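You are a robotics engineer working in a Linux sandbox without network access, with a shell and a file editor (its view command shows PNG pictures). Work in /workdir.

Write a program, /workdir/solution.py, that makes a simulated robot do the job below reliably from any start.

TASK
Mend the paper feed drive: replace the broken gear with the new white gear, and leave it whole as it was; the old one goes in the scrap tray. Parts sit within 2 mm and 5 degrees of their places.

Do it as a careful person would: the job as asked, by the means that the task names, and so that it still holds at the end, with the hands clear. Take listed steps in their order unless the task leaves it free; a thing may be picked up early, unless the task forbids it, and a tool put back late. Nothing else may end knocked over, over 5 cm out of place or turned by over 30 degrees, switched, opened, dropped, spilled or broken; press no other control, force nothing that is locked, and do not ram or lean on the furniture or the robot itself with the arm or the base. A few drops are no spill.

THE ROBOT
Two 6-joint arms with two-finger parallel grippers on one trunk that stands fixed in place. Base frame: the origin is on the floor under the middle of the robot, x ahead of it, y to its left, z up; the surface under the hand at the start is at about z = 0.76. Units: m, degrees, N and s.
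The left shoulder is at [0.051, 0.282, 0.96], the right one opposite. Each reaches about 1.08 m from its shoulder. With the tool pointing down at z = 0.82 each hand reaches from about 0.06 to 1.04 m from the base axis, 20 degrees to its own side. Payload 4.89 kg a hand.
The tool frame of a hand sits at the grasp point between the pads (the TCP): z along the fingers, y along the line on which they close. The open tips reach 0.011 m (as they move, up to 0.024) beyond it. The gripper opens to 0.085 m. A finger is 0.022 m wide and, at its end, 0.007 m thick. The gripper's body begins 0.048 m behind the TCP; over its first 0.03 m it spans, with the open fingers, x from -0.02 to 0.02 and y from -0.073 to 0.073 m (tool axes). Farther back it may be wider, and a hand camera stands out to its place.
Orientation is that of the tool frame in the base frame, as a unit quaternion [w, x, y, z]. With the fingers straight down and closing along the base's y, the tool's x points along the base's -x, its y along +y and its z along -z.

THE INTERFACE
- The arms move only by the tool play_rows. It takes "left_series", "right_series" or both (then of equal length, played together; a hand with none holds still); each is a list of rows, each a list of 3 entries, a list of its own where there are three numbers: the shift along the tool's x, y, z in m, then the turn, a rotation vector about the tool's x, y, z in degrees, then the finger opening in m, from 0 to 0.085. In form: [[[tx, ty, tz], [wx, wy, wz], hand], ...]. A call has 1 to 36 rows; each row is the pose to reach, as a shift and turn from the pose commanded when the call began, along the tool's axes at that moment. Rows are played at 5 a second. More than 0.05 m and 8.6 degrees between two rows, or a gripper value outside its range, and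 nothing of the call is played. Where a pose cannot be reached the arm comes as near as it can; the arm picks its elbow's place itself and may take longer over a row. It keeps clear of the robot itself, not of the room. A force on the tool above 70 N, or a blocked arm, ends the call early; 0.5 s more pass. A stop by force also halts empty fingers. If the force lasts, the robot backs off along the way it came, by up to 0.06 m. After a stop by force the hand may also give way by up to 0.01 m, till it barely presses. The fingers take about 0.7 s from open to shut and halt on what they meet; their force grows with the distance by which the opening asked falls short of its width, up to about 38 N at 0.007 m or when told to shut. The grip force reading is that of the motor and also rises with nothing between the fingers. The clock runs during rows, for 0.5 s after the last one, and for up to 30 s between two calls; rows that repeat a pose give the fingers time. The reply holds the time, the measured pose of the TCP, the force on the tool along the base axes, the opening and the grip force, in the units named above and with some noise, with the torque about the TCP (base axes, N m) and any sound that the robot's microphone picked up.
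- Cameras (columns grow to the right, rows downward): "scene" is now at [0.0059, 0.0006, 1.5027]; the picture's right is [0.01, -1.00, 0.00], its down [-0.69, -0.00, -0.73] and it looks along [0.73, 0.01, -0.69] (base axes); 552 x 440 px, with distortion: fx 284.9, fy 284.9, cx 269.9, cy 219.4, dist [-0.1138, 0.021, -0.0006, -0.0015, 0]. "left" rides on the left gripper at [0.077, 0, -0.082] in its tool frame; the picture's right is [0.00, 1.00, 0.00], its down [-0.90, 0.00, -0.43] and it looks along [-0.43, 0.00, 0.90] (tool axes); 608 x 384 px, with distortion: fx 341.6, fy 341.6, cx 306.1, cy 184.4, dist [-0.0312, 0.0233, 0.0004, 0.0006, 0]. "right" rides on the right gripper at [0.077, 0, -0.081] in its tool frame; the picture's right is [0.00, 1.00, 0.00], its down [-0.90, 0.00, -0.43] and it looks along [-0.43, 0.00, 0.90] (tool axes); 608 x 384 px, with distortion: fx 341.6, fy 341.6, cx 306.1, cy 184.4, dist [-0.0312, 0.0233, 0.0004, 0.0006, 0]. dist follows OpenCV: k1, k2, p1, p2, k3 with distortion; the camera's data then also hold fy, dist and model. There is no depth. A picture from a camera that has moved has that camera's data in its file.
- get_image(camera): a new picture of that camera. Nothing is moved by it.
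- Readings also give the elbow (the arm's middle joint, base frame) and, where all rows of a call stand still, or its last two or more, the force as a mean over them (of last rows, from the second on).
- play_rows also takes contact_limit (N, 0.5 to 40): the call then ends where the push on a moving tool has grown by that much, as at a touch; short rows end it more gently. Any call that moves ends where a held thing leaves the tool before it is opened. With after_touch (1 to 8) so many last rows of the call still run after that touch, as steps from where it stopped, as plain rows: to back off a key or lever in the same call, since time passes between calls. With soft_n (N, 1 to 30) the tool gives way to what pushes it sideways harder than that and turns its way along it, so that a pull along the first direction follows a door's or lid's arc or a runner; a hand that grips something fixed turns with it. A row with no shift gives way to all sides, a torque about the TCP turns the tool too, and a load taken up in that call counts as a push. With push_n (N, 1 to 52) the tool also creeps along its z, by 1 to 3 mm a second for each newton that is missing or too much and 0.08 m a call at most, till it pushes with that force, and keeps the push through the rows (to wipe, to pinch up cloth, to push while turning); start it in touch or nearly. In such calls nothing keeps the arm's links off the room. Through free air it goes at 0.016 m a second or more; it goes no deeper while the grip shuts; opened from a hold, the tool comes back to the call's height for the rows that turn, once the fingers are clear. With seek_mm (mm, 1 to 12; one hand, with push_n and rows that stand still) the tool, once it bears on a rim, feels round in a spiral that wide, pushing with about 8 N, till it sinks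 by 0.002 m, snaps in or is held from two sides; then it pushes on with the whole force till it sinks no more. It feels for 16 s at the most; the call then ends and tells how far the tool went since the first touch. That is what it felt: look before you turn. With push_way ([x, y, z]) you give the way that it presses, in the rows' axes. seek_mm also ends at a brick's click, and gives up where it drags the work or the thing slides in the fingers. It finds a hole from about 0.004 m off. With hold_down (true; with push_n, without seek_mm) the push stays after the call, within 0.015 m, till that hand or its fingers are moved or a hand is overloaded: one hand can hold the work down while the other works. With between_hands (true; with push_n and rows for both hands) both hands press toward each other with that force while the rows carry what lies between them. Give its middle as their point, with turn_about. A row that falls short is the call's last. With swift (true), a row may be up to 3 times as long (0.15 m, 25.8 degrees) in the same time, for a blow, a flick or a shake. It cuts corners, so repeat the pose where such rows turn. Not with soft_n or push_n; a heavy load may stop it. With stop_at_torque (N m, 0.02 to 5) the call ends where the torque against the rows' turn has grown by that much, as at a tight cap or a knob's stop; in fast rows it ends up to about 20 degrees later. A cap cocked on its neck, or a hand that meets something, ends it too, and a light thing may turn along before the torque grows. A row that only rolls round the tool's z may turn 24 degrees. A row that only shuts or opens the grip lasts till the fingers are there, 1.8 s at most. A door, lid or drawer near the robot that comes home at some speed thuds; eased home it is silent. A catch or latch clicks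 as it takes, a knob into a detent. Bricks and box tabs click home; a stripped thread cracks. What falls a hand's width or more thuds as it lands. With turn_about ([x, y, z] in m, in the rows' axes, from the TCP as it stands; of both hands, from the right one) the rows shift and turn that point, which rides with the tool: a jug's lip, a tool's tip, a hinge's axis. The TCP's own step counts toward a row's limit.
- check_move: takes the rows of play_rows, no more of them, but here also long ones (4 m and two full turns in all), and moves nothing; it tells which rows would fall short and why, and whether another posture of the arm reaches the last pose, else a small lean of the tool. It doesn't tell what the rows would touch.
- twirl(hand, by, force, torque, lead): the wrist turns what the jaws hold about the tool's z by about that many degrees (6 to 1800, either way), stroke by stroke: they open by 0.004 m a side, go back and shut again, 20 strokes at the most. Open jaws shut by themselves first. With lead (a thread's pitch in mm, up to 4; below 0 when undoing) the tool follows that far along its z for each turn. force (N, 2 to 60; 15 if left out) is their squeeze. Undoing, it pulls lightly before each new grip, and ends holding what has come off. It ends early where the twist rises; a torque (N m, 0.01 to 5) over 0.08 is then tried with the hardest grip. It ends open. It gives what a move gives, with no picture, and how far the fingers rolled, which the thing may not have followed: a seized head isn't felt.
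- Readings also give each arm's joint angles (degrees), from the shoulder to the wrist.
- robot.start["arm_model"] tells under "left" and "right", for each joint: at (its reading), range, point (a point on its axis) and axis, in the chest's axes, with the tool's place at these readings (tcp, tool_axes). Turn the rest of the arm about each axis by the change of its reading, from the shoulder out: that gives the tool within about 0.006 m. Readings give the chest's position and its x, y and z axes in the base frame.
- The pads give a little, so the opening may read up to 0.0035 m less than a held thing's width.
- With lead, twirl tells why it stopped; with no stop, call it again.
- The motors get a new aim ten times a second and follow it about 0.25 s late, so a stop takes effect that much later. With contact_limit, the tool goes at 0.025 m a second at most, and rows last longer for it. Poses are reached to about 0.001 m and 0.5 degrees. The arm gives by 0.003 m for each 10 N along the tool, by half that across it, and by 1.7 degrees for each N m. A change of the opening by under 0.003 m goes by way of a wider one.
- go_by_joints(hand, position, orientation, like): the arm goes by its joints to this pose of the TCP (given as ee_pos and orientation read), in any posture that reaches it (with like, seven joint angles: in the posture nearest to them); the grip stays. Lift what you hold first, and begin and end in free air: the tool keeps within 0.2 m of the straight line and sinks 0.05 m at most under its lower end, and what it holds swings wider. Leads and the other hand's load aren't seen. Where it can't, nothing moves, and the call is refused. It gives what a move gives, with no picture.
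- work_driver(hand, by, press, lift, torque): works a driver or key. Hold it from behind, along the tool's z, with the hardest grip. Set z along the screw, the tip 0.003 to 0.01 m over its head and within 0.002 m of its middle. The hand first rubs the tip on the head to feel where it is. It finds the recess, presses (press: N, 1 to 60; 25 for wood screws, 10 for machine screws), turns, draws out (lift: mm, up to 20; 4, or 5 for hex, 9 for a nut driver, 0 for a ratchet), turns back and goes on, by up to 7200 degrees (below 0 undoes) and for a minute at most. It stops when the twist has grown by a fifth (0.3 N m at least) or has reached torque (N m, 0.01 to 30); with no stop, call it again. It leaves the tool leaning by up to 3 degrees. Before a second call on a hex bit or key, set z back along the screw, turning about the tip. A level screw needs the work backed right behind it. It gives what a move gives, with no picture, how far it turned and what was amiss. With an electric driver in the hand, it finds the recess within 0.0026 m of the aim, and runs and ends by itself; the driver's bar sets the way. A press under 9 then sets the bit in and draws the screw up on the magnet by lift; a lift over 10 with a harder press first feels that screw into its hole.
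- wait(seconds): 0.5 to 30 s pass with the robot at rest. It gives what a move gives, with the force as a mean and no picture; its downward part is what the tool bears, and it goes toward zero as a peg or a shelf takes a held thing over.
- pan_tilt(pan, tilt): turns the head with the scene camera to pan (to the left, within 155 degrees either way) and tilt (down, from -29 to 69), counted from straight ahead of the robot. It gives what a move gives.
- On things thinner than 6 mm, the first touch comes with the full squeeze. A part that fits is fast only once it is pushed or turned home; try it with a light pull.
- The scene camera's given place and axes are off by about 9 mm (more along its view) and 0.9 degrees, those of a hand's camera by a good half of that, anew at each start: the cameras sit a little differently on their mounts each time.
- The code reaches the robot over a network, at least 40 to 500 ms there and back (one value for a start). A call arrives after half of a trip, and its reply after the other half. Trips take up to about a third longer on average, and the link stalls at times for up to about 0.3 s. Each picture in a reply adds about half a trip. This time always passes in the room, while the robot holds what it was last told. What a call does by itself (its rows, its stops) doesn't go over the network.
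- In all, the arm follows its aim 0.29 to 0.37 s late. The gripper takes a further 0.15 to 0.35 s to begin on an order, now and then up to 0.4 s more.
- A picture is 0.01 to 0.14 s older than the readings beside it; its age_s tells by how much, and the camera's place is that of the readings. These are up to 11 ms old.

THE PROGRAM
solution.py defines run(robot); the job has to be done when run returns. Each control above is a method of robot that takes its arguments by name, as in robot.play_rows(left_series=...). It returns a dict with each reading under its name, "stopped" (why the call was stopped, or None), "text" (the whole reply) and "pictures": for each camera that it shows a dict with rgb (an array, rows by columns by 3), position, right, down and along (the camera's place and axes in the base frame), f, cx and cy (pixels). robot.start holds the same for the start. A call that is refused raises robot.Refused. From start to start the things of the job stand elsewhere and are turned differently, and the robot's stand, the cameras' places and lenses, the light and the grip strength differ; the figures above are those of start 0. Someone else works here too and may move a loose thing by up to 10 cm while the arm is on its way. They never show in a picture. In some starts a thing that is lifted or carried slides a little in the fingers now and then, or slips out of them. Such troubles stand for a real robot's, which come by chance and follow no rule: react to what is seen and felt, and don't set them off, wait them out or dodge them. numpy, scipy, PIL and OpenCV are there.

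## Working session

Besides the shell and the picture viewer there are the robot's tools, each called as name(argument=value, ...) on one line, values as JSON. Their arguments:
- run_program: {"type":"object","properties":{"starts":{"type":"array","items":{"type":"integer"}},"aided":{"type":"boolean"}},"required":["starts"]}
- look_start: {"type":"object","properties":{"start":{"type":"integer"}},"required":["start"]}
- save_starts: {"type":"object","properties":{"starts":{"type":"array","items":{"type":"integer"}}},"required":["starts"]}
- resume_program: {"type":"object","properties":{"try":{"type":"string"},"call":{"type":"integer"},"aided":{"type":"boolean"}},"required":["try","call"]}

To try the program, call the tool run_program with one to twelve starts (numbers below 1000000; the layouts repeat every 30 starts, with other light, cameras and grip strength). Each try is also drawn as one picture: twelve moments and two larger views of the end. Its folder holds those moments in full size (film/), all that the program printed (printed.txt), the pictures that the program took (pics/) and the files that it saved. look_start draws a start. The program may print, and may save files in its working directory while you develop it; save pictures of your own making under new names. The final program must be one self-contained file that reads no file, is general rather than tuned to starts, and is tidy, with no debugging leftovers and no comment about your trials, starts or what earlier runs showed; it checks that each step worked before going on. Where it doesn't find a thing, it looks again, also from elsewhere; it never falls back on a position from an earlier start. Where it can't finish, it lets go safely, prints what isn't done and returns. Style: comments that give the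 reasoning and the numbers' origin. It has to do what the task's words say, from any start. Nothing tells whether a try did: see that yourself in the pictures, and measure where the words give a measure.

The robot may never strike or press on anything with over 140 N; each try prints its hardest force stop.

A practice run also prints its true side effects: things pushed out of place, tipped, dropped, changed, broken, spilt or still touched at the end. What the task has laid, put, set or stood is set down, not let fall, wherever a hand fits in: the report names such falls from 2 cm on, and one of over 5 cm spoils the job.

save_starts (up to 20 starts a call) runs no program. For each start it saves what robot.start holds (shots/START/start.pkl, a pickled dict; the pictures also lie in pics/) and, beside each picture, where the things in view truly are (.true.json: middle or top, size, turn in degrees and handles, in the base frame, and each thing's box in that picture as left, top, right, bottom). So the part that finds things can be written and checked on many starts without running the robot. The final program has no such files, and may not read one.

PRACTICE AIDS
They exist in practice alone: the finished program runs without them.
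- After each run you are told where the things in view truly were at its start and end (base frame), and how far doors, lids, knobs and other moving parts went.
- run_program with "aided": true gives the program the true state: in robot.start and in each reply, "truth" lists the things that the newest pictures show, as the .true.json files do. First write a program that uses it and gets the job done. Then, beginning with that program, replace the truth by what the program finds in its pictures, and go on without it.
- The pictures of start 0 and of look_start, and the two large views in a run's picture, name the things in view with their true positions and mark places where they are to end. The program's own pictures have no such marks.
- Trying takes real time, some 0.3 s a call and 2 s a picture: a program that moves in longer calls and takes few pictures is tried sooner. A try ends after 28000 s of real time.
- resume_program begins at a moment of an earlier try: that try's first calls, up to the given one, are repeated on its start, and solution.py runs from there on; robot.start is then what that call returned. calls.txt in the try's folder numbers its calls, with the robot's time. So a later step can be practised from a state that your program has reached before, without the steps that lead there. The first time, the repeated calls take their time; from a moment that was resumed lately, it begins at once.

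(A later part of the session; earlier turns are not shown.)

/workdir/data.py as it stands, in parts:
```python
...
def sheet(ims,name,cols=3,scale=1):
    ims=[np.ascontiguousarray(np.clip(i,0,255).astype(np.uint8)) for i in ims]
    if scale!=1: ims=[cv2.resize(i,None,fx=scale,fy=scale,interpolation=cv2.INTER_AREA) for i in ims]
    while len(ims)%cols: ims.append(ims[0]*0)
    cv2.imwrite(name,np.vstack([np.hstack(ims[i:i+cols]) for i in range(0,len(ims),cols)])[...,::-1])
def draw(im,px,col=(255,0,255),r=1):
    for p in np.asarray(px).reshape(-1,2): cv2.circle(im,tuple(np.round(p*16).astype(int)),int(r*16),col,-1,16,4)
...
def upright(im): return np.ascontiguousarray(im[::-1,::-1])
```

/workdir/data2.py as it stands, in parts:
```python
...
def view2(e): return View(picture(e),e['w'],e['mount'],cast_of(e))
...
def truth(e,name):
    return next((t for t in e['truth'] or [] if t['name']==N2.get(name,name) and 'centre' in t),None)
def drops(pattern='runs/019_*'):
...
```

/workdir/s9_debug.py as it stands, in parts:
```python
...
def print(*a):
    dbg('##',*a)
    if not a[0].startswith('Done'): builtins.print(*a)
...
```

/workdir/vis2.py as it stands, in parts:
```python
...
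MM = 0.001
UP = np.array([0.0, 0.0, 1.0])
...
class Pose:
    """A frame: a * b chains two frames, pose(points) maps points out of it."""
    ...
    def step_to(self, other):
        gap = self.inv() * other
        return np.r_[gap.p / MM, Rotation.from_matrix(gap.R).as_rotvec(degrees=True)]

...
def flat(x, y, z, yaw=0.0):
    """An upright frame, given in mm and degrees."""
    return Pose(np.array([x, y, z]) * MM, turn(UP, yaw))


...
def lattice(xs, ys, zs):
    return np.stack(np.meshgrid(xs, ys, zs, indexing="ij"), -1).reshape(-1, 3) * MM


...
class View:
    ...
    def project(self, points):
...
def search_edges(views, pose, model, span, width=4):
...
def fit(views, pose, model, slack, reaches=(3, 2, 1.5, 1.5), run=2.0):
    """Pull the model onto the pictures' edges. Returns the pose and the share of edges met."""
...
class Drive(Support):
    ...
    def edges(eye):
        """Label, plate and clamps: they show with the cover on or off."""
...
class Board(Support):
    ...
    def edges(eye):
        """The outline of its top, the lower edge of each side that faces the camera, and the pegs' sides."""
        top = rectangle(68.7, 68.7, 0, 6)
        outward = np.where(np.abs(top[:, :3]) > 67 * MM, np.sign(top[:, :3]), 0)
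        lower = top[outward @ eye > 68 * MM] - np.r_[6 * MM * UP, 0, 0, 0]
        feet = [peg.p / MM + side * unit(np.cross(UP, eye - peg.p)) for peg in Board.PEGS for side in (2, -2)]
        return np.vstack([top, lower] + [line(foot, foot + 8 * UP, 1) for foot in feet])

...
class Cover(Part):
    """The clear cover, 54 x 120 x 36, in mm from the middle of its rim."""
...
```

```bash
cd /workdir && cat runs/023_start1/debug.txt | cut -c1-200 | sed -n 1,200p
```

```text
    1 r travel park t4 14 [ 496.9 -501.0 1077.4] h-0 e [-3.1 -1.0 -2.6] F [0.4 0.3 1.0] w85.3
    2 l travel views t6 7 [ 659.7  299.7 1129.3] h-0 e [-2.0 -0.3  0.0] F [ 0.2 -0.2 -0.1] w85.3
    4 l travel views t10 12 [ 680.7   -3.2 1128.6] h-0 e [-1.0 -3.2 -0.7] F [0.1 0.4 0.1] w85.3
  spot drive 0.75 [731.2 123.0 802.0] yaw 0.3 tilt 0.0 
  spot drive 0.84 [727.8 125.1 802.0] yaw 0.2 tilt 0.0 
    6 l travel views t14 11 [723.1 123.4 890.7] h-0 e [ 0.0 -1.7 -0.8] F [-0.7  0.3  0.3] w85.3
    8 l travel views t17 11 [724.7 128.2 891.3] h-45 e [ 0.2 -0.3 -0.2] F [ 0.2 -0.1 -0.4] w85.3
    10 l travel views t20 11 [727.1 130.0 891.6] h-90 e [-0.7  0.1  0.1] F [-0.3 -0.2 -0.3] w85.3
    12 l travel views t24 10 [730.4 128.8 891.4] h-125 e [-0.2 -0.2 -0.1] F [ 0.3 -0.9  0.6] w85.3
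  CAL 4 [-3.9  1.3  5.2 -0.8 -0.1  0.0] [739.1 119.9 802.0] yaw 0.5 tilt 0.0 share 0.81 0.7s
    14 l travel park t30 22 [ 499.7  497.8 1078.0] h-0 e [-0.3 -2.2 -2.0] F [-0.7 -0.3  0.5] w85.3
    15 r travel views t33 11 [ 659.5 -298.5 1128.8] h-0 e [-2.2  1.5 -0.5] F [ 0.2  0.4 -0.3] w85.3
    17 r travel views t38 17 [734.7 120.8 891.8] h-0 e [0.4 0.9 0.3] F [0.3 0.3 0.2] w85.3
    19 r travel views t41 11 [735.5 116.9 892.1] h45 e [-0.2  0.4  0.6] F [ 0.0 -0.2  0.4] w85.3
    21 r travel views t44 11 [739.0 115.6 891.7] h90 e [-0.1  0.5  0.2] F [-0.5 -0.3  0.3] w85.3
    23 r travel views t47 10 [741.6 116.5 892.3] h125 e [-0.3  0.5  0.8] F [-0.3 -1.0 -0.6] w85.3
  CAL 4 [ -5.0   1.6 -10.6   0.0  -0.0   0.1] [740.2 120.3 802.0] yaw -0.4 tilt 0.0 share 0.78 0.7s
  spot scrap tray 0.00 None 
  spot scrap tray 0.82 [ 645.0 -142.3  764.0] yaw 158.6 tilt 0.0 err [-2.0 -1.3] true tilt 0 yaw -22.0
  spot scrap tray 0.88 [ 645.7 -140.0  764.0] yaw 157.4 tilt 0.0 err [-1.3  1.0] true tilt 0 yaw -22.0
  spot peg board 0.93 [686.8 383.2 766.0] yaw -66.8 tilt 0.0 err [-3.2  0.2] true tilt 0 yaw 22.0
  spot peg board 0.46 [704.4 340.5 766.0] yaw -158.5 tilt 0.0 err [ 14.4 -42.5] true tilt 0 yaw 22.0
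  spot peg board 0.00 None 
PLAN cover ('right', 'h90', 'Stand', 'lean0', 'rho0', array([-0.0, -0.0, 25.5]), 67) 0.1s
    25 r travel take t53 10 [740.4 121.0 872.1] h90 e [0.2 0.7 0.6] F [-0.4 -0.4  0.4] w67.3
  pic 12 standing cover [740.1 120.3 802.0] yaw -0.4 tilt 0.0 share 0.72 step [-0.1 -0.1  0.0 -0.0 -0.0  0.0] err [ 0.1  0.3 -0.0] true tilt 0 yaw 0.0 0.3s
    27 r take bring t56 11 [738.9 121.1 828.7] h90 e [-1.2  0.8  1.2] F [ 0.1 -0.4  0.2] w67.3
    28 r align take t58 2 [740.0 120.8 827.9] h90 e [-0.1  0.5  0.4] F [ 0.1 -0.2 -0.5] w67.3
    29 r spread take t60 3 [740.1 120.8 828.1] h90 e [0.0 0.5 0.6] F [ 1.1 -0.4  0.1] w54.3
    30 r take bring t62 5 [740.7 119.9 839.2] h90 e [ 0.6 -0.4 -0.3] F [ 0.0  0.0 -0.4] w54.3 heard: pop
    31 r take bring t64 6 [740.5 118.8 872.0] h90 e [ 0.4 -1.5  0.5] F [-0.2 -0.3 -1.0] w54.3
    32 r travel put t67 11 [620.4 121.1 828.0] h90 e [ 0.2 -0.5 -2.1] F [-0.1 -0.5 -0.1] w54.3
  pic 13 held cover [621.0 120.5 802.4] yaw -0.3 tilt 0.2 share 0.87 step [ 0.7 -0.1  0.5 -0.0  0.0  0.1] err [0.1 0.5 0.4] true tilt 0 yaw 0.0 0.3s
    34 r lower put t71 13 [621.0 120.8 789.5] h90 e [ 1.2 -0.8 -1.4] F [-0.6 -0.8  0.3] w54.3
    35 r lower put t73 14 [621.0 120.5 785.9] h90 e [ 1.2 -1.1 14.0] F [-0.8  0.0  0.8] w54.3 stopped in row 6 (right hand): the force on the tool changed by as muc
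    36 r spread let_go t75 3 [621.0 120.6 785.9] h90 e [0.0 0.1 0.0] F [-0.1  0.5  0.1] w67.2
    37 r let_go put t77 8 [620.0 120.9 829.2] h90 e [-1.1  0.3 -0.7] F [0.4 0.0 0.6] w67.2
  pic 14 placed cover [621.2 119.9 760.4] yaw -0.3 tilt 0.4 share 0.87 step [-0.1 -0.0  0.3 -0.3 -0.0  0.1] err [0.2 1.0 0.4] true tilt 0 yaw 0.0 0.3s
## Done: take the cover off.
PLAN blue gear ('left', 'h-90', 'Goal', 'lean-0', 'rho0', array([-0.0,  0.0, 23.2]), 56.800000000000004) 1.7s
    39 r travel park t85 21 [ 498.6 -501.0 1077.7] h0 e [-1.4 -1.0 -2.3] F [-0.1  0.6  0.0] w85.3
    40 l travel take t90 18 [739.9  84.9 870.7] h-91 e [-0.1 -2.9  0.6] F [-0.1 -0.2 -0.6] w57.3
  pic 15 standing blue gear [738.9  87.3 803.0] yaw -0.4 tilt 0.0 share 0.80 step [-1.0 -0.5  0.0  0.0 -0.0  0.0] err [-1.1 -0.7  0.5] true tilt 0 yaw 0.0 0.2s
    42 l take bring t93 11 [738.0  84.4 826.0] h-91 e [-0.9 -2.9 -0.1] F [0.6 0.0 0.1] w57.3
    43 l align take t94 3 [738.9  85.4 826.0] h-91 e [-0.0 -1.9 -0.1] F [-0.1 -0.7 -0.6] w57.3
    44 l align take t96 2 [739.1  87.7 826.0] h-90 e [ 0.2  0.4 -0.1] F [ 0.4  0.1 -0.7] w57.3
    45 l spread take t98 3 [739.6  87.5 826.4] h-90 e [0.7 0.2 0.3] F [ 2.7 -0.8 -0.9] w44.1
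    46 l take bring t100 5 [739.8  87.4 837.4] h-90 e [ 0.9  0.1 -0.7] F [ 3.9 -0.3 -1.9] w44.1
    47 l take bring t102 6 [738.8  87.8 870.1] h-90 e [-0.1  0.5 -0.0] F [-0.3  0.4  0.6] w44.1
    48 l travel put t106 18 [734.7 362.9 832.8] h-97 e [-2.2 -0.5 -0.6] F [ 0.9  1.3 -0.2] w44.1
  pic 16 held blue gear [734.2 363.0 810.6] yaw -6.6 tilt 0.7 share 0.93 step [-0.6  0.1  1.2  0.4 -0.2  0.0] err [-0.9 -0.1  1.1] true tilt 0 yaw -7.0 0.3s
  pic 16 refine peg board [688.4 383.6 766.0] yaw -67.0 tilt 0.0 [ 0.3  1.6  0.0  0.0  0.0 -0.3] err [-1.6  0.6] true tilt 0 yaw 22.0
    50 l lower put t110 11 [737.2 364.4 803.5] h-97 e [-1.5  0.9 -0.3] F [ 0.4 -0.2  0.9] w44.1
    51 l align lower t111 2 [738.6 363.2 804.0] h-97 e [-0.1 -0.3  0.2] F [ 0.3  0.6 -0.6] w44.1
    52 l lower put t115 14 [739.0 362.5 789.6] h-97 e [ 0.3 -1.0  4.8] F [-0.3  0.2  0.7] w44.1 stopped in row 13 (left hand): the force on the tool changed by as muc
    53 l spread let_go t116 3 [738.9 362.5 789.6] h-97 e [-0.1  0.0  0.0] F [ 0.2 -0.1  1.1] w56.7
    54 l let_go put t119 8 [738.6 363.4 832.9] h-97 e [-0.7  0.5 -0.7] F [-0.2  0.1 -0.1] w56.7
  pic 17 placed blue gear [737.8 363.0 766.7] yaw -7.1 tilt 0.2 share 0.91 step [-0.9  0.6 -0.1  0.4  0.0  0.0] err [-1.2 -0.1  1.2] true tilt 0 yaw -7.0 0.2s
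## Done: take the blue gear off.
PLAN broken gear ('left', 'h-90', 'Goal', 'lean-0', 'rho0', array([-0.0,  0.0, 23.9]), 52.0) 0.1s
    56 l travel take t123 11 [739.9 117.8 867.2] h-90 e [-0.2  1.2 -3.6] F [-0.4 -0.3 -0.2] w52.8
    57 l align take t124 3 [740.0 117.4 871.6] h-90 e [-0.1  0.8  0.8] F [-0.5 -0.4  0.7] w52.8
  pic 18 standing broken gear [739.0 116.4 803.0] yaw -0.4 tilt 0.0 share 0.79 step [-1.2 -0.3 -0.0 -0.0  0.0  0.0] err [-1.0  0.4 -0.0] true tilt 0 yaw 0.0 0.2s
    59 l take bring t128 11 [738.0 116.3 828.2] h-90 e [-1.0 -0.1  1.4] F [-0.2  0.5 -0.2] w52.8
    60 l align take t129 2 [739.0 116.2 827.3] h-90 e [ 0.0 -0.2  0.5] F [ 0.6 -0.4  0.2] w52.8
    61 l spread take t131 3 [739.7 116.3 827.6] h-90 e [ 0.7 -0.1  0.8] F [ 4.5 -0.5  0.2] w39.3
    62 l take bring t133 5 [739.9 116.4 839.6] h-90 e [0.9 0.0 0.8] F [-0.5  0.1 -0.2] w39.3
    63 l take bring t135 6 [739.2 115.3 871.8] h-90 e [ 0.2 -1.1  1.0] F [0.2 0.4 0.0] w39.3
    64 l travel put t139 18 [ 646.5 -141.8  831.8] h-98 e [ 0.8 -1.7 -0.8] F [-0.6  0.2  0.4] w39.3
  pic 19 held broken gear [ 646.1 -141.4  808.3] yaw -7.5 tilt 0.8 share 0.89 step [-0.5  0.3  1.1  0.9  0.1 -0.0] err [-0.9  0.4  1.3] true tilt 0 yaw -7.0 0.3s
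  pic 19 refine scrap tray [ 645.7 -140.0  764.0] yaw 157.4 tilt 0.0 [0.0 0.0 0.0 0.0 0.0 0.0] err [-1.3  1.0] true tilt 0 yaw -22.0
    66 l lower put t143 13 [ 647.6 -140.7  793.3] h-98 e [ 1.7 -0.6  0.2] F [ 0.3  0.3 -0.3] w39.3
    67 l lower put t145 14 [ 647.2 -140.1  788.5] h-98 e [ 1.3 -0.0 14.4] F [0.9 0.0 0.9] w39.3 stopped in row 7 (left hand): the force on the tool changed by as much
    68 l spread let_go t148 3 [ 647.0 -139.0  788.7] h-98 e [-0.2  1.1  0.2] F [-0.1 -0.6  0.5] w52.2
    69 l let_go put t150 8 [ 647.1 -140.2  833.8] h-98 e [-0.2 -0.4  1.3] F [-0.3 -0.9 -0.3] w52.2
  pic 20 placed broken gear [ 645.5 -139.0  764.2] yaw -7.5 tilt 0.6 share 0.91 step [-1.6  0.9 -0.2  0.3  0.4 -0.0] err [-1.5 -0.0  0.2] true tilt 0 yaw -7.0 0.2s
## Done: scrap the broken gear.
PLAN white gear ('left', 'h-97', 'Goal', 'lean0', 'rho0', array([-0.0,  0.0, 23.9]), 52.0) 0.2s
    71 l travel take t155 16 [664.9 334.1 832.3] h-97 e [-3.3  0.5 -1.6] F [-0.4 -0.7 -0.3] w52.2
    72 l align take t156 3 [668.7 333.8 834.2] h-97 e [0.5 0.2 0.3] F [0.7 0.5 1.4] w52.2
  pic 21 standing white gear [667.4 334.5 766.0] yaw -67.0 tilt 0.0 share 0.99 step [-1.1 -0.4  0.0  0.0  0.0 -0.0] err [-0.6  0.5  0.0] true tilt 0 yaw 22.0 0.2s
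    74 l take bring t160 11 [667.7 333.8 791.2] h-97 e [ 0.3 -0.7  1.3] F [-0.1 -0.5 -0.2] w52.2
    75 l align take t161 2 [668.0 334.9 790.4] h-97 e [0.6 0.4 0.5] F [ 0.3  0.9 -0.1] w52.2
    76 l spread take t163 3 [668.0 334.9 790.1] h-97 e [0.6 0.4 0.2] F [ 0.2 -0.2 -0.2] w38.5
    77 l take bring t165 5 [668.7 334.7 801.5] h-97 e [ 1.3  0.2 -0.4] F [ 0.1 -0.5 -0.1] w38.5
    78 l take bring t167 6 [670.0 333.7 834.4] h-97 e [ 2.6 -0.8  0.5] F [-0.6  0.1  0.5] w38.5
    79 l travel put t171 16 [742.0 114.9 870.0] h-90 e [ 1.8 -2.4 -1.1] F [0.1 0.4 0.1] w38.5
    80 l align put t172 3 [741.3 117.9 871.4] h-90 e [1.1 0.6 0.3] F [ 0.0  0.4 -0.5] w38.5
  pic 22 held white gear [740.3 117.4 848.6] yaw -60.4 tilt 0.5 share 0.88 step [-0.5 -0.8  1.3 -0.2  0.2 -0.0] err [-0.6  0.3  1.6] true tilt 1 yaw 29.0 0.3s
    82 l lower put t175 7 [742.1 118.8 855.6] h-90 e [ 1.5  1.5 -0.3] F [-0.1 -1.0 -0.3] w38.5
    83 l align lower t176 2 [741.2 117.9 855.3] h-90 e [ 0.6  0.6 -0.6] F [ 1.1  0.7 -0.1] w38.5
    84 l align lower t178 2 [740.9 116.8 856.2] h-90 e [ 0.3 -0.5  0.3] F [-0.7 -0.3 -1.6] w38.5
    85 l lower put t181 14 [739.6 117.5 837.6] h-90 e [-1.0  0.2  0.7] F [ 1.8 -0.5  0.4] w38.5
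    86 l lower put t183 6 [739.8 117.4 827.1] h-90 e [-0.8  0.1  3.7] F [-1.0  0.8  6.2] w38.5
    87 l spread let_go t186 3 [739.8 117.4 827.1] h-90 e [-0.8  0.1  3.7] F [0.5 0.7 0.0] w53.0
    88 l let_go put t188 8 [739.1 115.8 867.7] h-90 e [-1.3 -1.5  0.3] F [-0.5  0.2  0.4] w53.0
  pic 23 placed white gear [739.0 116.4 803.6] yaw -60.4 tilt 0.3 share 0.89 step [ 0.1 -0.5 -0.1  0.2  0.2 -0.0] err [-1.0  0.3  0.6] true tilt 0 yaw 29.0 0.2s
## Done: fit the white gear.
PLAN blue gear ('left', 'h-97', 'Goal', 'lean0', 'rho0', array([-0.0,  0.0, 23.2]), 56.800000000000004) 0.3s
    90 l travel take t192 11 [738.4 362.9 835.4] h-97 e [ 0.6 -0.1  2.2] F [-0.6  0.1 -0.8] w56.7
  pic 24 standing blue gear [737.9 362.4 766.0] yaw -7.1 tilt 0.0 share 0.94 step [ 0.2 -0.6  0.0  0.0  0.0 -0.0] err [-1.1 -0.6  0.5] true tilt 0 yaw -7.0 0.2s
    92 l take bring t196 11 [736.5 363.2 789.3] h-97 e [-1.4  0.8  0.1] F [ 0.6 -0.2 -0.4] w56.7
    93 l align take t197 2 [737.4 362.0 789.4] h-97 e [-0.5 -0.4  0.2] F [ 0.2 -0.1  0.3] w56.7
    94 l spread take t199 3 [737.5 361.8 789.7] h-97 e [-0.4 -0.6  0.5] F [-0.9 -0.4 -0.3] w44.1
    95 l take bring t201 5 [737.3 361.7 801.2] h-97 e [-0.6 -0.7  0.0] F [ 0.1 -0.3  0.1] w44.1
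    96 l take bring t203 6 [738.1 361.7 832.4] h-97 e [ 0.2 -0.7 -0.8] F [ 0.3  0.2 -0.6] w44.1
    97 l travel put t208 18 [740.6  83.7 872.7] h-90 e [ 0.6 -3.5  2.0] F [-0.7 -0.3 -0.3] w44.1
    98 l align put t209 3 [739.6  87.5 870.8] h-90 e [-0.4  0.3  0.1] F [ 0.4 -0.1 -0.5] w44.1
  pic 25 held blue gear [738.8  88.8 848.5] yaw -0.2 tilt 0.7 share 0.86 step [-0.8  0.7  1.4  0.4 -0.6 -0.0] err [-1.4 -0.3  1.0] true tilt 0 yaw -1.0 0.3s
    100 l lower put t212 6 [739.9  87.5 861.1] h-90 e [-0.6  0.6  0.1] F [-0.8  0.0 -0.3] w44.1
    101 l lower put t214 14 [739.9  87.9 854.4] h-90 e [-0.6  1.0 12.4] F [ 0.0 -2.9 -1.0] w44.1 stopped in row 7 (left hand): the force on the tool changed by as much
    102 l lower put t219 3 [739.9  86.1 826.3] h-90 e [  0.0  -1.8 -28.1] F [0.2 0.3 0.4] w44.1 the left tool went since the first touch: [0.0001, -0.0016, -0.02] stopped in row 3 (left hand): it sank
    103 l spread let_go t221 3 [739.9  86.1 826.3] h-90 e [0.0 0.0 0.0] F [-0.6 -0.5 -0.5] w56.7
    104 l let_go put t224 8 [739.8  85.7 869.7] h-90 e [-0.5  1.2 -0.6] F [ 0.2 -0.3 -0.4] w56.7
  pic 26 placed blue gear [739.0  87.3 802.9] yaw -0.2 tilt 0.2 share 0.74 step [-0.2 -0.7 -0.5 -2.2 -0.5  0.0] err [-1.0  0.3  0.4] true tilt 0 yaw -1.0 0.2s
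## Done: refit the blue gear.
PLAN cover ('left', 'h-90', 'Goal', 'lean0', 'rho0', array([-0.0,  0.0, 25.5]), 67) 0.1s
    106 l travel take t227 8 [622.7 123.1 827.3] h-90 e [ 1.5  3.2 -2.2] F [-0.2  0.5 -0.2] w66.8
    107 l align take t228 3 [621.7 119.3 830.3] h-90 e [ 0.5 -0.6  0.8] F [0.4 0.5 0.1] w66.8
  pic 27 standing cover [619.7 119.6 760.0] yaw 0.6 tilt 0.0 share 0.74 step [-1.4 -0.4  0.0  0.0  0.0  0.9] err [-1.3  0.6 -0.0] true tilt 0 yaw 0.0 0.3s
    109 l take bring t232 11 [619.1 116.7 785.1] h-90 e [-0.6 -2.9 -0.4] F [-0.8 -0.3  0.9] w66.8
    110 l align take t234 3 [619.9 119.0 786.8] h-89 e [ 0.2 -0.6  1.3] F [ 0.1 -0.6 -0.5] w66.8
    111 l align take t235 2 [619.9 119.8 785.8] h-89 e [0.2 0.2 0.3] F [0.1 0.9 0.0] w66.8
    112 l spread take t237 3 [619.9 119.8 786.0] h-89 e [0.2 0.2 0.5] F [-0.3  0.9  0.2] w54.8
    113 l take bring t239 5 [621.1 120.6 797.9] h-89 e [1.4 1.0 0.4] F [ 0.1  0.0 -0.7] w54.8
    114 l take bring t241 6 [621.8 120.6 831.0] h-89 e [2.1 1.0 1.5] F [-0.9  0.3 -0.8] w54.8
    115 l travel put t244 11 [740.1 119.0 872.4] h-90 e [-0.1 -1.4  0.4] F [ 0.0  0.3 -1.0] w54.8
  pic 28 held cover [739.0 118.7 846.8] yaw -0.5 tilt 0.4 share 0.70 step [-1.0 -0.1  0.4  0.6  0.2 -0.2] err [-0.9 -0.4  0.8] true tilt 0 yaw -1.0 0.3s
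    117 l lower put t248 12 [741.1 120.5 840.1] h-90 e [ 0.4 -0.1  0.3] F [ 0.1  0.0 -0.5] w54.4
    118 l lower put t251 14 [740.6 120.0 833.2] h-90 e [-0.1 -0.6 12.4] F [-1.8  0.5  0.6] w54.4 stopped in row 11 (left hand): the force on the tool changed by as muc
    119 l lower put t253 3 [739.9 120.2 828.0] h-90 e [-0.7  0.2 -5.2] F [ 0.5 -0.1  1.6] w54.4 the left tool went since the first touch: [-0.0003, -0.0002, -0.0008] heard: snap stopped in row 3 (left
    120 l spread let_go t255 3 [739.9 120.2 828.0] h-90 e [0.0 0.0 0.0] F [-0.8  0.0 -0.2] w67.0
    121 l let_go put t258 8 [739.5 120.1 871.1] h-90 e [-0.3 -0.4 -0.9] F [-0.4  0.3  1.2] w67.0
## Done: refit the cover.
    122 l travel park t263 17 [ 499.4  500.8 1080.9] h0 e [-0.6  0.8  0.9] F [ 0.2 -0.1 -1.2] w85.2
```

```bash
cd /workdir && grep -h "DROP" runs/019_*/debug.txt | sed -E "s/'(box|size|handles)[^]]*\]//g" | cut -c1-260; cat data2.py; cat t_cov.py
```

```text
DROP blue gear [737.5 245.9 824.1] yaw -3.4 tilt 0.2 {'name': 'blue gear', 'centre': [0.736, 0.257, 0.773], , 'yaw': -95.0, 'tilt': 0, 'foot_top_z': [0.76, 0.787]}
DROP broken gear [684.8 -48.1 821.2] yaw 5.4 tilt 0.4 {'name': 'broken gear', 'centre': [0.682, -0.054, 0.771], , 'yaw': -86.0, 'tilt': 0, 'foot_top_z': [0.76, 0.782]}
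DROP white gear [728.3 151.9 840.1] yaw -60.6 tilt 0.3 {'name': 'white gear', 'centre': [0.723, 0.138, 0.819], , 'yaw': -61.0, 'tilt': 44, 'foot_top_z': [0.793, 0.845]}
DROP cover [703.3 119.8 833.9] yaw 0.6 tilt 0.0 {'name': 'clear gear cover', 'centre': [0.613, 0.118, 0.778], , 'yaw': -83.0, 'tilt': 180, 'foot_top_z': [0.76, 0.795]}
DROP blue gear [730.8 133.9 823.3] yaw 4.9 tilt 0.2 {'name': 'blue gear', 'centre': [0.731, 0.147, 0.773], , 'yaw': -85.0, 'tilt': 0, 'foot_top_z': [0.76, 0.787]}
DROP broken gear [ 668.1 -142.2  816.6] yaw -0.9 tilt 0.0 {'name': 'broken gear', 'centre': [0.66, -0.211, 0.775], , 'yaw': -124.0, 'tilt': 180, 'foot_top_z': [0.764, 0.786]}
DROP white gear [717.0  70.1 836.9] yaw -102.9 tilt 0.2 {'name': 'white gear', 'centre': [0.716, 0.059, 0.814], , 'yaw': -93.0, 'tilt': 27, 'foot_top_z': [0.792, 0.835]}
DROP cover [654.6  19.3 814.7] yaw 0.2 tilt 0.1 {'name': 'clear gear cover', 'centre': [0.66, 0.019, 0.778], , 'yaw': -90.0, 'tilt': 0, 'foot_top_z': [0.76, 0.795]}
DROP blue gear [830.9  -7.6 840.7] yaw -0.4 tilt 0.1 {'name': 'blue gear', 'centre': [0.821, 0.023, 0.816], , 'yaw': -100.0, 'tilt': 37, 'foot_top_z': [0.788, 0.844]}
DROP blue gear [779.6 181.6 834.4] yaw -0.4 tilt 0.2 {'name': 'blue gear', 'centre': [0.779, 0.184, 0.815], , 'yaw': -90.0, 'tilt': 0, 'foot_top_z': [0.802, 0.829]}
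DROP broken gear [743.3 116.9 827.7] yaw -0.4 tilt 0.1 {'name': 'broken gear', 'centre': [0.669, 0.123, 0.777], , 'yaw': -95.0, 'tilt': 3, 'foot_top_z': [0.765, 0.789]}
DROP white gear [780.9 134.9 845.4] yaw -90.6 tilt 0.0 {'name': 'white gear', 'centre': [0.669, 0.145, 0.778], , 'yaw': -131.0, 'tilt': 141, 'foot_top_z': [0.753, 0.803]}
DROP cover [776.3 106.3 842.8] yaw -0.4 tilt 0.1 {'name': 'clear gear cover', 'centre': [0.767, 0.101, 0.823], , 'yaw': -86.0, 'tilt': 24, 'foot_top_z': [0.794, 0.852]}
DROP blue gear [805.0 139.9 816.2] yaw -0.1 tilt 0.5 {'name': 'blue gear', 'centre': [0.812, 0.142, 0.778], , 'yaw': -107.0, 'tilt': 54, 'foot_top_z': [0.745, 0.811]}
DROP broken gear [804.9 -34.8 833.5] yaw 1.9 tilt 0.2 {'name': 'broken gear', 'centre': [0.732, -0.041, 0.779], , 'yaw': -93.0, 'tilt': 142, 'foot_top_z': [0.754, 0.804]}
DROP white gear [741.6 193.9 813.0] yaw 149.6 tilt 0.2 {'name': 'white gear', 'centre': [0.758, 0.184, 0.777], , 'yaw': -153.0, 'tilt': 0, 'foot_top_z': [0.766, 0.788]}
DROP cover [ 739.1 -191.8  809.3] yaw -0.2 tilt 0.1 {'name': 'clear gear cover', 'centre': [0.745, -0.183, 0.778], , 'yaw': -90.0, 'tilt': 0, 'foot_top_z': [0.76, 0.795]}
DROP blue gear [757.0  26.5 834.5] yaw -1.6 tilt 0.4 {'name': 'blue gear', 'centre': [0.698, 0.061, 0.774], , 'yaw': 10.0, 'tilt': 37, 'foot_top_z': [0.746, 0.802]}
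DROP broken gear [ 726.4 -198.9  821.9] yaw 2.7 tilt 0.3 {'name': 'broken gear', 'centre': [0.722, -0.201, 0.778], , 'yaw': -74.0, 'tilt': 53, 'foot_top_z': [0.75, 0.807]}
DROP white gear [720.4  53.0 832.1] yaw -1.8 tilt 0.3 {'name': 'white gear', 'centre': [0.729, 0.058, 0.772], , 'yaw': -113.0, 'tilt': 20, 'foot_top_z': [0.753, 0.791]}
DROP cover [687.3 -31.1 809.7] yaw -0.6 tilt 0.3 {'name': 'clear gear cover', 'centre': [0.691, -0.03, 0.778], , 'yaw': -92.0, 'tilt': 0, 'foot_top_z': [0.76, 0.795]}
DROP blue gear [779.1 162.3 834.5] yaw -1.1 tilt 0.1 {'name': 'blue gear', 'centre': [0.778, 0.172, 0.815], , 'yaw': -91.0, 'tilt': 0, 'foot_top_z': [0.802, 0.829]}
DROP broken gear [762.7  90.4 836.2] yaw -0.5 tilt 0.3 {'name': 'broken gear', 'centre': [0.684, 0.068, 0.779], , 'yaw': -64.0, 'tilt': 21, 'foot_top_z': [0.76, 0.798]}
DROP white gear [700.5 304.2 817.4] yaw 87.2 tilt 0.3 {'name': 'white gear', 'centre': [0.703, 0.3, 0.771], , 'yaw': -94.0, 'tilt': 0, 'foot_top_z': [0.76, 0.782]}
DROP cover [759.8 142.8 836.6] yaw -0.1 tilt 0.5 {'name': 'clear gear cover', 'centre': [0.762, 0.142, 0.823], , 'yaw': -88.0, 'tilt': 34, 'foot_top_z': [0.787, 0.858]}
DROP blue gear [820.5 177.9 832.5] yaw -1.5 tilt 0.4 {'name': 'blue gear', 'centre': [0.825, 0.307, 0.774], , 'yaw': -80.0, 'tilt': 37, 'foot_top_z': [0.746, 0.802]}
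DROP broken gear [817.5  63.0 835.9] yaw -1.3 tilt 0.2 {'name': 'broken gear', 'centre': [0.754, 0.001, 0.776], , 'yaw': -47.0, 'tilt': 39, 'foot_top_z': [0.75, 0.802]}
DROP white gear [750.5 283.3 820.2] yaw 72.4 tilt 0.1 {'name': 'white gear', 'centre': [0.752, 0.284, 0.771], , 'yaw': -104.0, 'tilt': 0, 'foot_top_z': [0.76, 0.782]}
DROP cover [823.8 120.1 839.9] yaw -0.2 tilt 0.1 {'name': 'clear gear cover', 'centre': [0.716, 0.097, 0.778], , 'yaw': -84.0, 'tilt': 180, 'foot_top_z': [0.76, 0.795]}
DROP blue gear [709.8 316.4 812.7] yaw -2.1 tilt 0.3 {'name': 'blue gear', 'centre': [0.685, 0.272, 0.773], , 'yaw': 74.0, 'tilt': 180, 'foot_top_z': [0.76, 0.787]}
DROP broken gear [737.0  79.1 841.0] yaw 0.5 tilt 0.3 {'name': 'broken gear', 'centre': [0.69, -0.017, 0.771], , 'yaw': -143.0, 'tilt': 0, 'foot_top_z': [0.76, 0.782]}
DROP white gear [676.6 289.9 822.9] yaw -121.6 tilt 0.2 {'name': 'white gear', 'centre': [0.657, 0.32, 0.771], , 'yaw': -172.0, 'tilt': 180, 'foot_top_z': [0.76, 0.782]}
DROP cover [637.4 118.8 809.8] yaw 0.5 tilt 0.1 {'name': 'clear gear cover', 'centre': [0.65, 0.118, 0.778], , 'yaw': -89.0, 'tilt': 0, 'foot_top_z': [0.76, 0.795]}
DROP blue gear [839.5   5.4 843.9] yaw 0.1 tilt 0.0 {'name': 'blue gear', 'centre': [0.717, -0.053, 0.781], , 'yaw': 6.0, 'tilt': 123, 'foot_top_z': [0.748, 0.813]}
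DROP broken gear [760.6  37.8 818.7] yaw -0.2 tilt 0.1 {'name': 'broken gear', 'centre': [0.748, 0.041, 0.779], , 'yaw': -91.0, 'tilt': 2, 'foot_top_z': [0.767, 0.791]}
DROP white gear [807.3 103.4 832.3] yaw 165.4 tilt 0.3 {'name': 'white gear', 'centre': [0.794, 0.129, 0.771], , 'yaw': 4.0, 'tilt': 180, 'foot_top_z': [0.76, 0.782]}
DROP cover [805.6 -24.9 833.2] yaw -0.0 tilt 0.3 {'name': 'clear gear cover', 'centre': [0.78, -0.034, 0.806], , 'yaw': -100.0, 'tilt': 82, 'foot_top_z': [0.76, 0.851]}
from data import *
def load2(run):
    L=pickle.load(open(run+'/log.pkl','rb'))
    F=sorted(f for f in glob.glob(run+'/pics/*.png') if not os.path.basename(f).startswith('000'))
    assert len(F)==len(L),(run,len(F),len(L))
    for e,f in zip(L,F): e['file']=f
    return L
def view2(e): return View(picture(e),e['w'],e['mount'],cast_of(e))
N2={'cover':'clear gear cover'}
def truth(e,name):
    return next((t for t in e['truth'] or [] if t['name']==N2.get(name,name) and 'centre' in t),None)
def drops(pattern='runs/019_*'):
    for r in sorted(glob.glob(pattern),key=lambda r:int(r.split('start')[1])):
        L=load2(r)
        for i,e in enumerate(L):
            if e.get('tag','').startswith('far'):
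                name=e['tag'][4:]; close=[x for x in L[i+1:i+3] if x.get('tag')=='close '+name]
                t=truth(e,name) or (close and truth(close[0],name))
                yield r[9:],name,e,close,t
from data2 import *
ims=[]
for r,name,e,close,t in drops():
    if not close or not t or name!='cover': continue
    t=truth(close[0],name) or t; c=Cover(); V=[view2(x) for x in close]
    g=flat(*np.array(t['centre'])/MM-(0,0,18),t['yaw']+90)
    res=[c.measure(v,g,(6,6,0,0,0,4)) for v in V]
    print(r,t['centre'],t['yaw'],t['tilt'],[(g.step_to(p)[[0,1,5]].round(1).tolist(),round(s,2)) for p,s in res])
    if t['tilt']>170:
        for v in V:
            im=cv2.resize(v.rgb,None,fx=2,fy=2,interpolation=cv2.INTER_CUBIC); u,w=v.project(np.array(t['centre']))*2
            m=im.mean(); im=np.clip((im-m)*1.8+m+10,0,255).astype(np.uint8)
            draw(im,v.project(g(lattice((-27,27),(-60,60),(0,36))))*2+.5,(255,0,255),1.5)
            ims.append(upright(cv2.getRectSubPix(im,(620,480),(float(u),float(w)))))
sheet(ims,'pics/z1.png',2)
```

```bash
cd /workdir && ls runs | sed 's/_start.*//' | uniq -c; grep -l "slipped" runs/*/printed.txt runs/*/debug.txt 2>/dev/null | head -30; grep -h "slipped" runs/*/debug.txt runs/*/printed.txt 2>/dev/null | sort | uniq -c
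```

```text
      1 002
      1 003
      1 004
      1 005
      1 006
      1 007
      1 008
      1 009
      1 010
      2 011
      1 012
      8 013
     12 014
      1 015
      1 016
      1 017
      1 018
     10 019
      2 020
      1 021
     12 022
      6 023
runs/019_start9/printed.txt
runs/019_start9/debug.txt
      1 ## Going on from a fresh look: the cover slipped out of the fingers.
      1 Going on from a fresh look: the cover slipped out of the fingers.
```

```bash
cd /workdir && cat data.py | head -60; cat > t_cov2.py <<'E'
from data2 import *
import time
ims=[]
for r,name,e,close,t in drops():
    if not close or not t or name!='cover': continue
    t=truth(close[0],name) or t; c=Cover(); V=[view2(x) for x in close]
    if not 5<t['tilt']<170: continue
    last=Pose(*e['poses']['cover'])
    g=flat(*last.p[:2]/MM,822,last.yaw)
    def model(eye):
        E=c.edges(eye+UP*0.018); E[:,2]-=0.018; return E
    for width in (4,6,8):
        t0=time.time()
        p,s=search_edges(V,g,model,(20,20,10,20,40,10),width)
        p,sh=fit(V,p,model,(3,3,3,3,3,3))
        print(r,width,np.array(t['centre'])/MM,t['tilt'],'found',(p.p/MM).round(1),round(p.tilt),g.step_to(p)[3:].round(),'score %.2f share %.2f'%(s,sh),'%.1fs'%(time.time()-t0))
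    for v in V:
        im=cv2.resize(v.rgb,None,fx=2,fy=2,interpolation=cv2.INTER_CUBIC); u,w=v.project(np.array(t['centre']))*2
        im=np.clip(im,0,255).astype(np.uint8)
        draw(im,v.project(p(lattice((-27,27),(-60,60),(-18,18))))*2+.5,(255,0,255),1.5)
        ims.append(upright(cv2.getRectSubPix(im,(620,480),(float(u),float(w)))))
sheet(ims,'pics/z1.png',2)
E
python3 t_cov2.py
```

```text
import glob,pickle,cv2,numpy as np,os
from vis2 import *
np.set_printoptions(suppress=True,linewidth=220,precision=2)
NAMES=dict(cover='clear gear cover',blue='blue gear',old='broken gear',new='white gear',board='gear peg board',tray='scrap tray',black='black gear')
RUNS=sorted(glob.glob('runs/01[134]_start*'),key=lambda r:int(r.split('start')[1]))
def load(run):
    L=pickle.load(open(run+'/log.pkl','rb'))
    F=sorted(f for f in glob.glob(run+'/pics/*.png') if not os.path.basename(f).startswith('000'))
    assert len(F)==len(L),(run,len(F),len(L))
    T={}
    for e,f in zip(L,F):
        e['file']=f
        for t in e['truth'] or []:
            if 'centre' in t: T[t['name']]=t
        e['T']={k:T[n] for k,n in NAMES.items() if n in T}
        e['seen']=[k for k,n in NAMES.items() if any(t['name']==n for t in e['truth'] or [])]
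    for k in NAMES:
        first=next((e['T'][k] for e in L if k in e['T']),None)
        for e in L: e['T'].setdefault(k,first)
    return L
import functools
@functools.lru_cache(None)
def _cast(f): return colour_cast(cv2.imread(f)[...,::-1])
def cast_of(e): return _cast(os.path.dirname(e['file'])+'/000_%s.png'%e['side'])
def picture(e): return dict(e['pic'],rgb=cv2.imread(e['file'])[...,::-1].copy())
def tpose(e,k):
    t=e['T'][k]; return flat(t['centre'][0]*1000,t['centre'][1]*1000,t['foot_top_z'][0]*1000,t['yaw']+90)
def tdrive(L):
    c=L[1]['T']['cover']['centre']; return flat(round(c[0],2)*1000,round(c[1],2)*1000,802)
def sheet(ims,name,cols=3,scale=1):
    ims=[np.ascontiguousarray(np.clip(i,0,255).astype(np.uint8)) for i in ims]
    if scale!=1: ims=[cv2.resize(i,None,fx=scale,fy=scale,interpolation=cv2.INTER_AREA) for i in ims]
    while len(ims)%cols: ims.append(ims[0]*0)
    cv2.imwrite(name,np.vstack([np.hstack(ims[i:i+cols]) for i in range(0,len(ims),cols)])[...,::-1])
def draw(im,px,col=(255,0,255),r=1):
    for p in np.asarray(px).reshape(-1,2): cv2.circle(im,tuple(np.round(p*16).astype(int)),int(r*16),col,-1,16,4)
def label(im,t): cv2.putText(im,t,(4,16),0,0.5,(255,255,0),1,16); return im
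def upright(im): return np.ascontiguousarray(im[::-1,::-1])
start3 4 [767. 101. 823.] 24 found [766.8 101.1 822.3] 25 [  2. -25.   4.] score 0.23 share 0.64 1.9s
start3 6 [767. 101. 823.] 24 found [766.8 101.1 822.3] 25 [  3. -25.   3.] score 0.23 share 0.61 2.2s
start3 8 [767. 101. 823.] 24 found [766.8 101.1 822.4] 25 [  2. -25.   4.] score 0.23 share 0.63 1.1s
start6 4 [762. 142. 823.] 34 found [762.8 142.7 822.2] 35 [ -8. -34.   3.] score 0.21 share 0.59 2.0s
start6 6 [762. 142. 823.] 34 found [762.8 142.7 822.2] 35 [ -8. -34.   3.] score 0.21 share 0.60 2.2s
start6 8 [762. 142. 823.] 34 found [762.8 142.7 822.3] 34 [ -8. -34.   3.] score 0.21 share 0.62 1.1s
start9 4 [780. -34. 806.] 82 found [823.1  -4.4 829.9] 24 [ -3. -24.  -0.] score 0.10 share 0.20 2.0s
start9 6 [780. -34. 806.] 82 found [824.7  -6.5 813.2] 31 [20. 24. -5.] score 0.08 share 0.23 2.1s
start9 8 [780. -34. 806.] 82 found [817.2  -3.2 822.8] 44 [ -6. -44.  -4.] score 0.08 share 0.18 1.0s
```

```bash
cd /workdir && for k in "standing cover" "placed cover" "held cover" "standing blue" "standing white" "standing broken" "held blue" "held white" "held broken" "placed blue" "placed white" "placed broken"; do echo -n "$k: "; grep -h "$k" runs/02*/debug.txt | sed -E 's/.*share ([0-9.]+).*/\1/' | sort -n | head -12 | tr '\n' ' '; echo; done; cat t_hunt.py
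```

```text
standing cover: 0.61 0.68 0.68 0.69 0.69 0.70 0.70 0.71 0.72 0.72 0.72 0.72 
placed cover: 0.63 0.63 0.69 0.71 0.72 0.72 0.73 0.76 0.78 0.80 0.81 0.81 
held cover: 0.51 0.54 0.56 0.56 0.56 0.57 0.57 0.57 0.58 0.58 0.58 0.59 
standing blue: 0.78 0.78 0.79 0.79 0.79 0.79 0.80 0.80 0.81 0.81 0.82 0.83 
standing white: 0.92 0.94 0.95 0.96 0.96 0.96 0.97 0.98 0.99 0.99 0.99 0.99 
standing broken: 0.73 0.75 0.75 0.76 0.77 0.77 0.79 0.79 0.80 0.82 0.82 0.83 
held blue: 0.51 0.57 0.78 0.79 0.80 0.83 0.83 0.83 0.84 0.85 0.86 0.86 
held white: 0.64 0.66 0.67 0.68 0.69 0.70 0.70 0.71 0.71 0.72 0.72 0.73 
held broken: 0.41 0.44 0.47 0.50 0.72 0.77 0.79 0.79 0.82 0.82 0.83 0.85 
placed blue: 0.74 0.77 0.77 0.77 0.78 0.78 0.79 0.79 0.82 0.85 0.86 0.88 
placed white: 0.85 0.87 0.88 0.88 0.88 0.89 0.89 0.90 0.90 0.90 0.90 0.90 
placed broken: 0.58 0.84 0.85 0.86 0.87 0.88 0.88 0.89 0.90 0.90 0.90 0.90 
from data2 import *
import time,sys
P={g.name:g for g in (Gear("blue gear", BLUE, 56, 13.2, 18, 27),Gear("broken gear", BEIGE, 50, 6.8, 11.7, 22), Gear("white gear", WHITE, 50, 6.8, 11.7, 22))}
for r,name,e,close,t in drops():
    if not close or not t or name=='cover': continue
    V=[view2(x) for x in close]; g=P[name]; t=truth(close[0],name) or t; c=np.array(t['centre'])
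    g.pose=Pose(*e['poses'][name]); t0=time.time(); G=g.glimpses(view2(e)); t1=time.time()
    d=[int(np.linalg.norm((x.p-c)[:2])/MM) for x in G]
    p,share=g.identify(V,G[int(np.argmin(d))])
    print(r.ljust(8),name[:5],len(V),d,'tilt %3d est %3.0f'%(t['tilt'],p.tilt),'err',(p((0,0,g.height/2*MM))-c)/MM,'share %.2f'%share,'%.1fs %.1fs'%(t1-t0,time.time()-t1))
```

```bash
cd /workdir && grep -H "^##" runs/02*/debug.txt | grep -v Done | cut -c1-160; grep -H -B3 -A3 "held broken.*share 0.4" runs/02*/debug.txt | cut -c1-230 | head -40
```

```text
runs/022_start39/debug.txt:## Going on from a fresh look: the cover did not go home.
runs/022_start39/debug.txt:## Going on from a fresh look: the cover did not go home.
runs/022_start39/debug.txt:## Going on from a fresh look: the cover did not go home.
runs/022_start39/debug.txt:## Going on from a fresh look: the cover did not go home.
runs/022_start39/debug.txt:## Going on from a fresh look: the cover did not go home.
runs/022_start39/debug.txt:## Going on from a fresh look: the cover did not go home.
runs/022_start39/debug.txt:## Going on from a fresh look: the cover did not go home.
runs/022_start39/debug.txt:## Going on from a fresh look: the cover did not go home.
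runs/022_start39/debug.txt:## Going on from a fresh look: the cover did not go home.
runs/022_start39/debug.txt:## Going on from a fresh look: the cover did not go home.
runs/022_start39/debug.txt:## Going on from a fresh look: the cover did not go home.
runs/022_start39/debug.txt:## Going on from a fresh look: the cover did not go home.
runs/022_start39/debug.txt:## Stopping, because the cover would not go to its place. Not done: refit the cover.
runs/022_start43/debug.txt:## Going on from a fresh look: the white gear did not go home.
runs/022_start43/debug.txt:## Going on from a fresh look: the white gear did not go home.
runs/022_start43/debug.txt:## Going on from a fresh look: the white gear did not go home.
runs/022_start43/debug.txt:## Going on from a fresh look: the white gear did not go home.
runs/022_start43/debug.txt:## Going on from a fresh look: the white gear did not go home.
runs/022_start43/debug.txt:## Going on from a fresh look: the white gear did not go home.
runs/022_start43/debug.txt:## Going on from a fresh look: the white gear did not go home.
runs/022_start43/debug.txt:## Going on from a fresh look: the white gear did not go home.
runs/022_start43/debug.txt:## Going on from a fresh look: the white gear did not go home.
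runs/022_start43/debug.txt:## Going on from a fresh look: the white gear did not go home.
runs/022_start43/debug.txt:## Going on from a fresh look: the white gear did not go home.
runs/022_start43/debug.txt:## Going on from a fresh look: the white gear did not go home.
runs/022_start43/debug.txt:## Stopping, because the white gear would not go to its place. Not done: fit the white gear, refit the blue gear, refit the cover.
runs/022_start44/debug.txt:## Stopping, because the drive is not to be seen. Not done: take the cover off, take the blue gear off, scrap the broken gear, fit th
runs/021_start34/debug.txt-    55 r take bring t106 5 [840.4 -33.4 839.3] h90 e [-0.2  0.8  0.5] F [ 0.2  0.3 -0.7] w39.0
runs/021_start34/debug.txt-    56 r take bring t108 6 [840.8 -33.3 871.7] h90 e [0.2 0.9 0.9] F [0.6 0.3 0.3] w39.0
runs/021_start34/debug.txt-    57 r travel put t110 10 [741.0 -40.8 832.3] h96 e [ 1.3 -1.3 -0.2] F [ 0.3 -0.1 -0.8] w39.0
runs/021_start34/debug.txt:  pic 18 held broken gear [740.2 -41.9 807.0] yaw 5.8 tilt 0.2 share 0.44 step [-1.0 -0.6 -0.7  0.1  0.3 -0.0] err [-0.8 -0.9  1.0] true tilt 0 yaw 5.0 0.1s
runs/021_start34/debug.txt-  pic 18 refine scrap tray [736.0 -39.1 764.0] yaw -39.3 tilt 0.0 [-3.4 -1.8  0.0  0.0  0.0 -0.1] err [-0.0  0.9] true tilt 3 yaw -39.0
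runs/021_start34/debug.txt-    59 r lower put t114 13 [736.5 -38.8 793.9] h96 e [ 0.6 -0.1  0.4] F [ 0.5 -0.2 -0.7] w39.0
runs/021_start34/debug.txt-    60 r lower put t115 13 [736.5 -38.8 793.4] h96 e [ 0.6 -0.1 16.9] F [ 0.3 -0.2  0.7] w39.0 stopped in row 3 (right hand): the force on the tool changed by as muc
--
runs/023_start0/debug.txt-    56 r take bring t121 5 [790.0  15.7 838.4] h90 e [ 0.5 -0.0 -0.5] F [ 0.3 -1.9 -1.1] w39.3
runs/023_start0/debug.txt-    57 r take bring t123 6 [788.5  14.9 870.4] h90 e [-1.0 -0.8 -0.5] F [ 0.5  0.4 -0.9] w39.3
runs/023_start0/debug.txt-    58 r travel put t128 18 [ 718.3 -245.3  829.3] h88 e [-0.9  1.1 -1.9] F [-0.1  0.2  0.1] w39.3
runs/023_start0/debug.txt:  pic 19 held broken gear [ 718.9 -245.4  808.0] yaw -1.9 tilt 1.5 share 0.41 step [ 0.6 -0.3  1.9  0.1  1.5  0.0] err [ 1.2 -1.5  2.0] true tilt 1 yaw -2.0 0.3s
runs/023_start0/debug.txt-  pic 19 refine scrap tray [ 719.2 -246.2  764.0] yaw 178.0 tilt 0.0 [0.0 0.0 0.0 0.0 0.0 0.0] err [-1.8 -1.2] true tilt 0 yaw -2.0
runs/023_start0/debug.txt-    60 r lower put t132 13 [ 718.6 -246.2  791.3] h88 e [-0.6  0.2 -0.9] F [ 0.8 -0.8  0.3] w39.3
runs/023_start0/debug.txt-    61 r lower put t134 14 [ 718.5 -246.2  787.4] h88 e [-0.7  0.2 14.2] F [ 0.0  1.3 -0.1] w39.3 stopped in row 5 (right hand): the force on the tool changed by as muc
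--
runs/023_start44/debug.txt-    51 r take bring t124 5 [889.8 -83.4 838.5] h90 e [ 0.4  0.1 -0.3] F [ 2.2  2.7 -1.3] w38.9
runs/023_start44/debug.txt-    52 r take bring t126 6 [889.1 -83.7 871.3] h90 e [-0.3 -0.2  0.5] F [-0.6 -0.1  0.1] w38.9
runs/023_start44/debug.txt-    53 r travel put t130 15 [ 811.6 -283.9  832.6] h90 e [-0.6 -0.3  0.8] F [-0.2  0.2 -0.7] w38.4
runs/023_start44/debug.txt:  pic 17 held broken gear [ 811.7 -284.9  812.1] yaw 0.5 tilt 3.2 share 0.47 step [-0.0 -0.5  3.4  0.6  3.4 -0.0] err [ 0.3 -1.0  1.1] true tilt 0 yaw 12.0 0.3s
runs/023_start44/debug.txt-  pic 17 refine scrap tray [ 812.3 -284.0  764.0] yaw -149.3 tilt 0.0 [0.0 0.0 0.0 0.0 0.0 0.0] err [-1.7  0.0] true tilt 0 yaw 31.0
runs/023_start44/debug.txt-    55 r lower put t135 13 [ 812.4 -283.0  792.6] h90 e [ 0.2  0.6 -0.2] F [-0.6 -0.3  0.4] w38.4
runs/023_start44/debug.txt-    56 r lower put t138 14 [ 812.2 -284.2  786.6] h90 e [-0.0 -0.6 12.8] F [-1.2  0.4  0.9] w38.4 stopped in row 7 (right hand): the force on the tool changed by as muc
```

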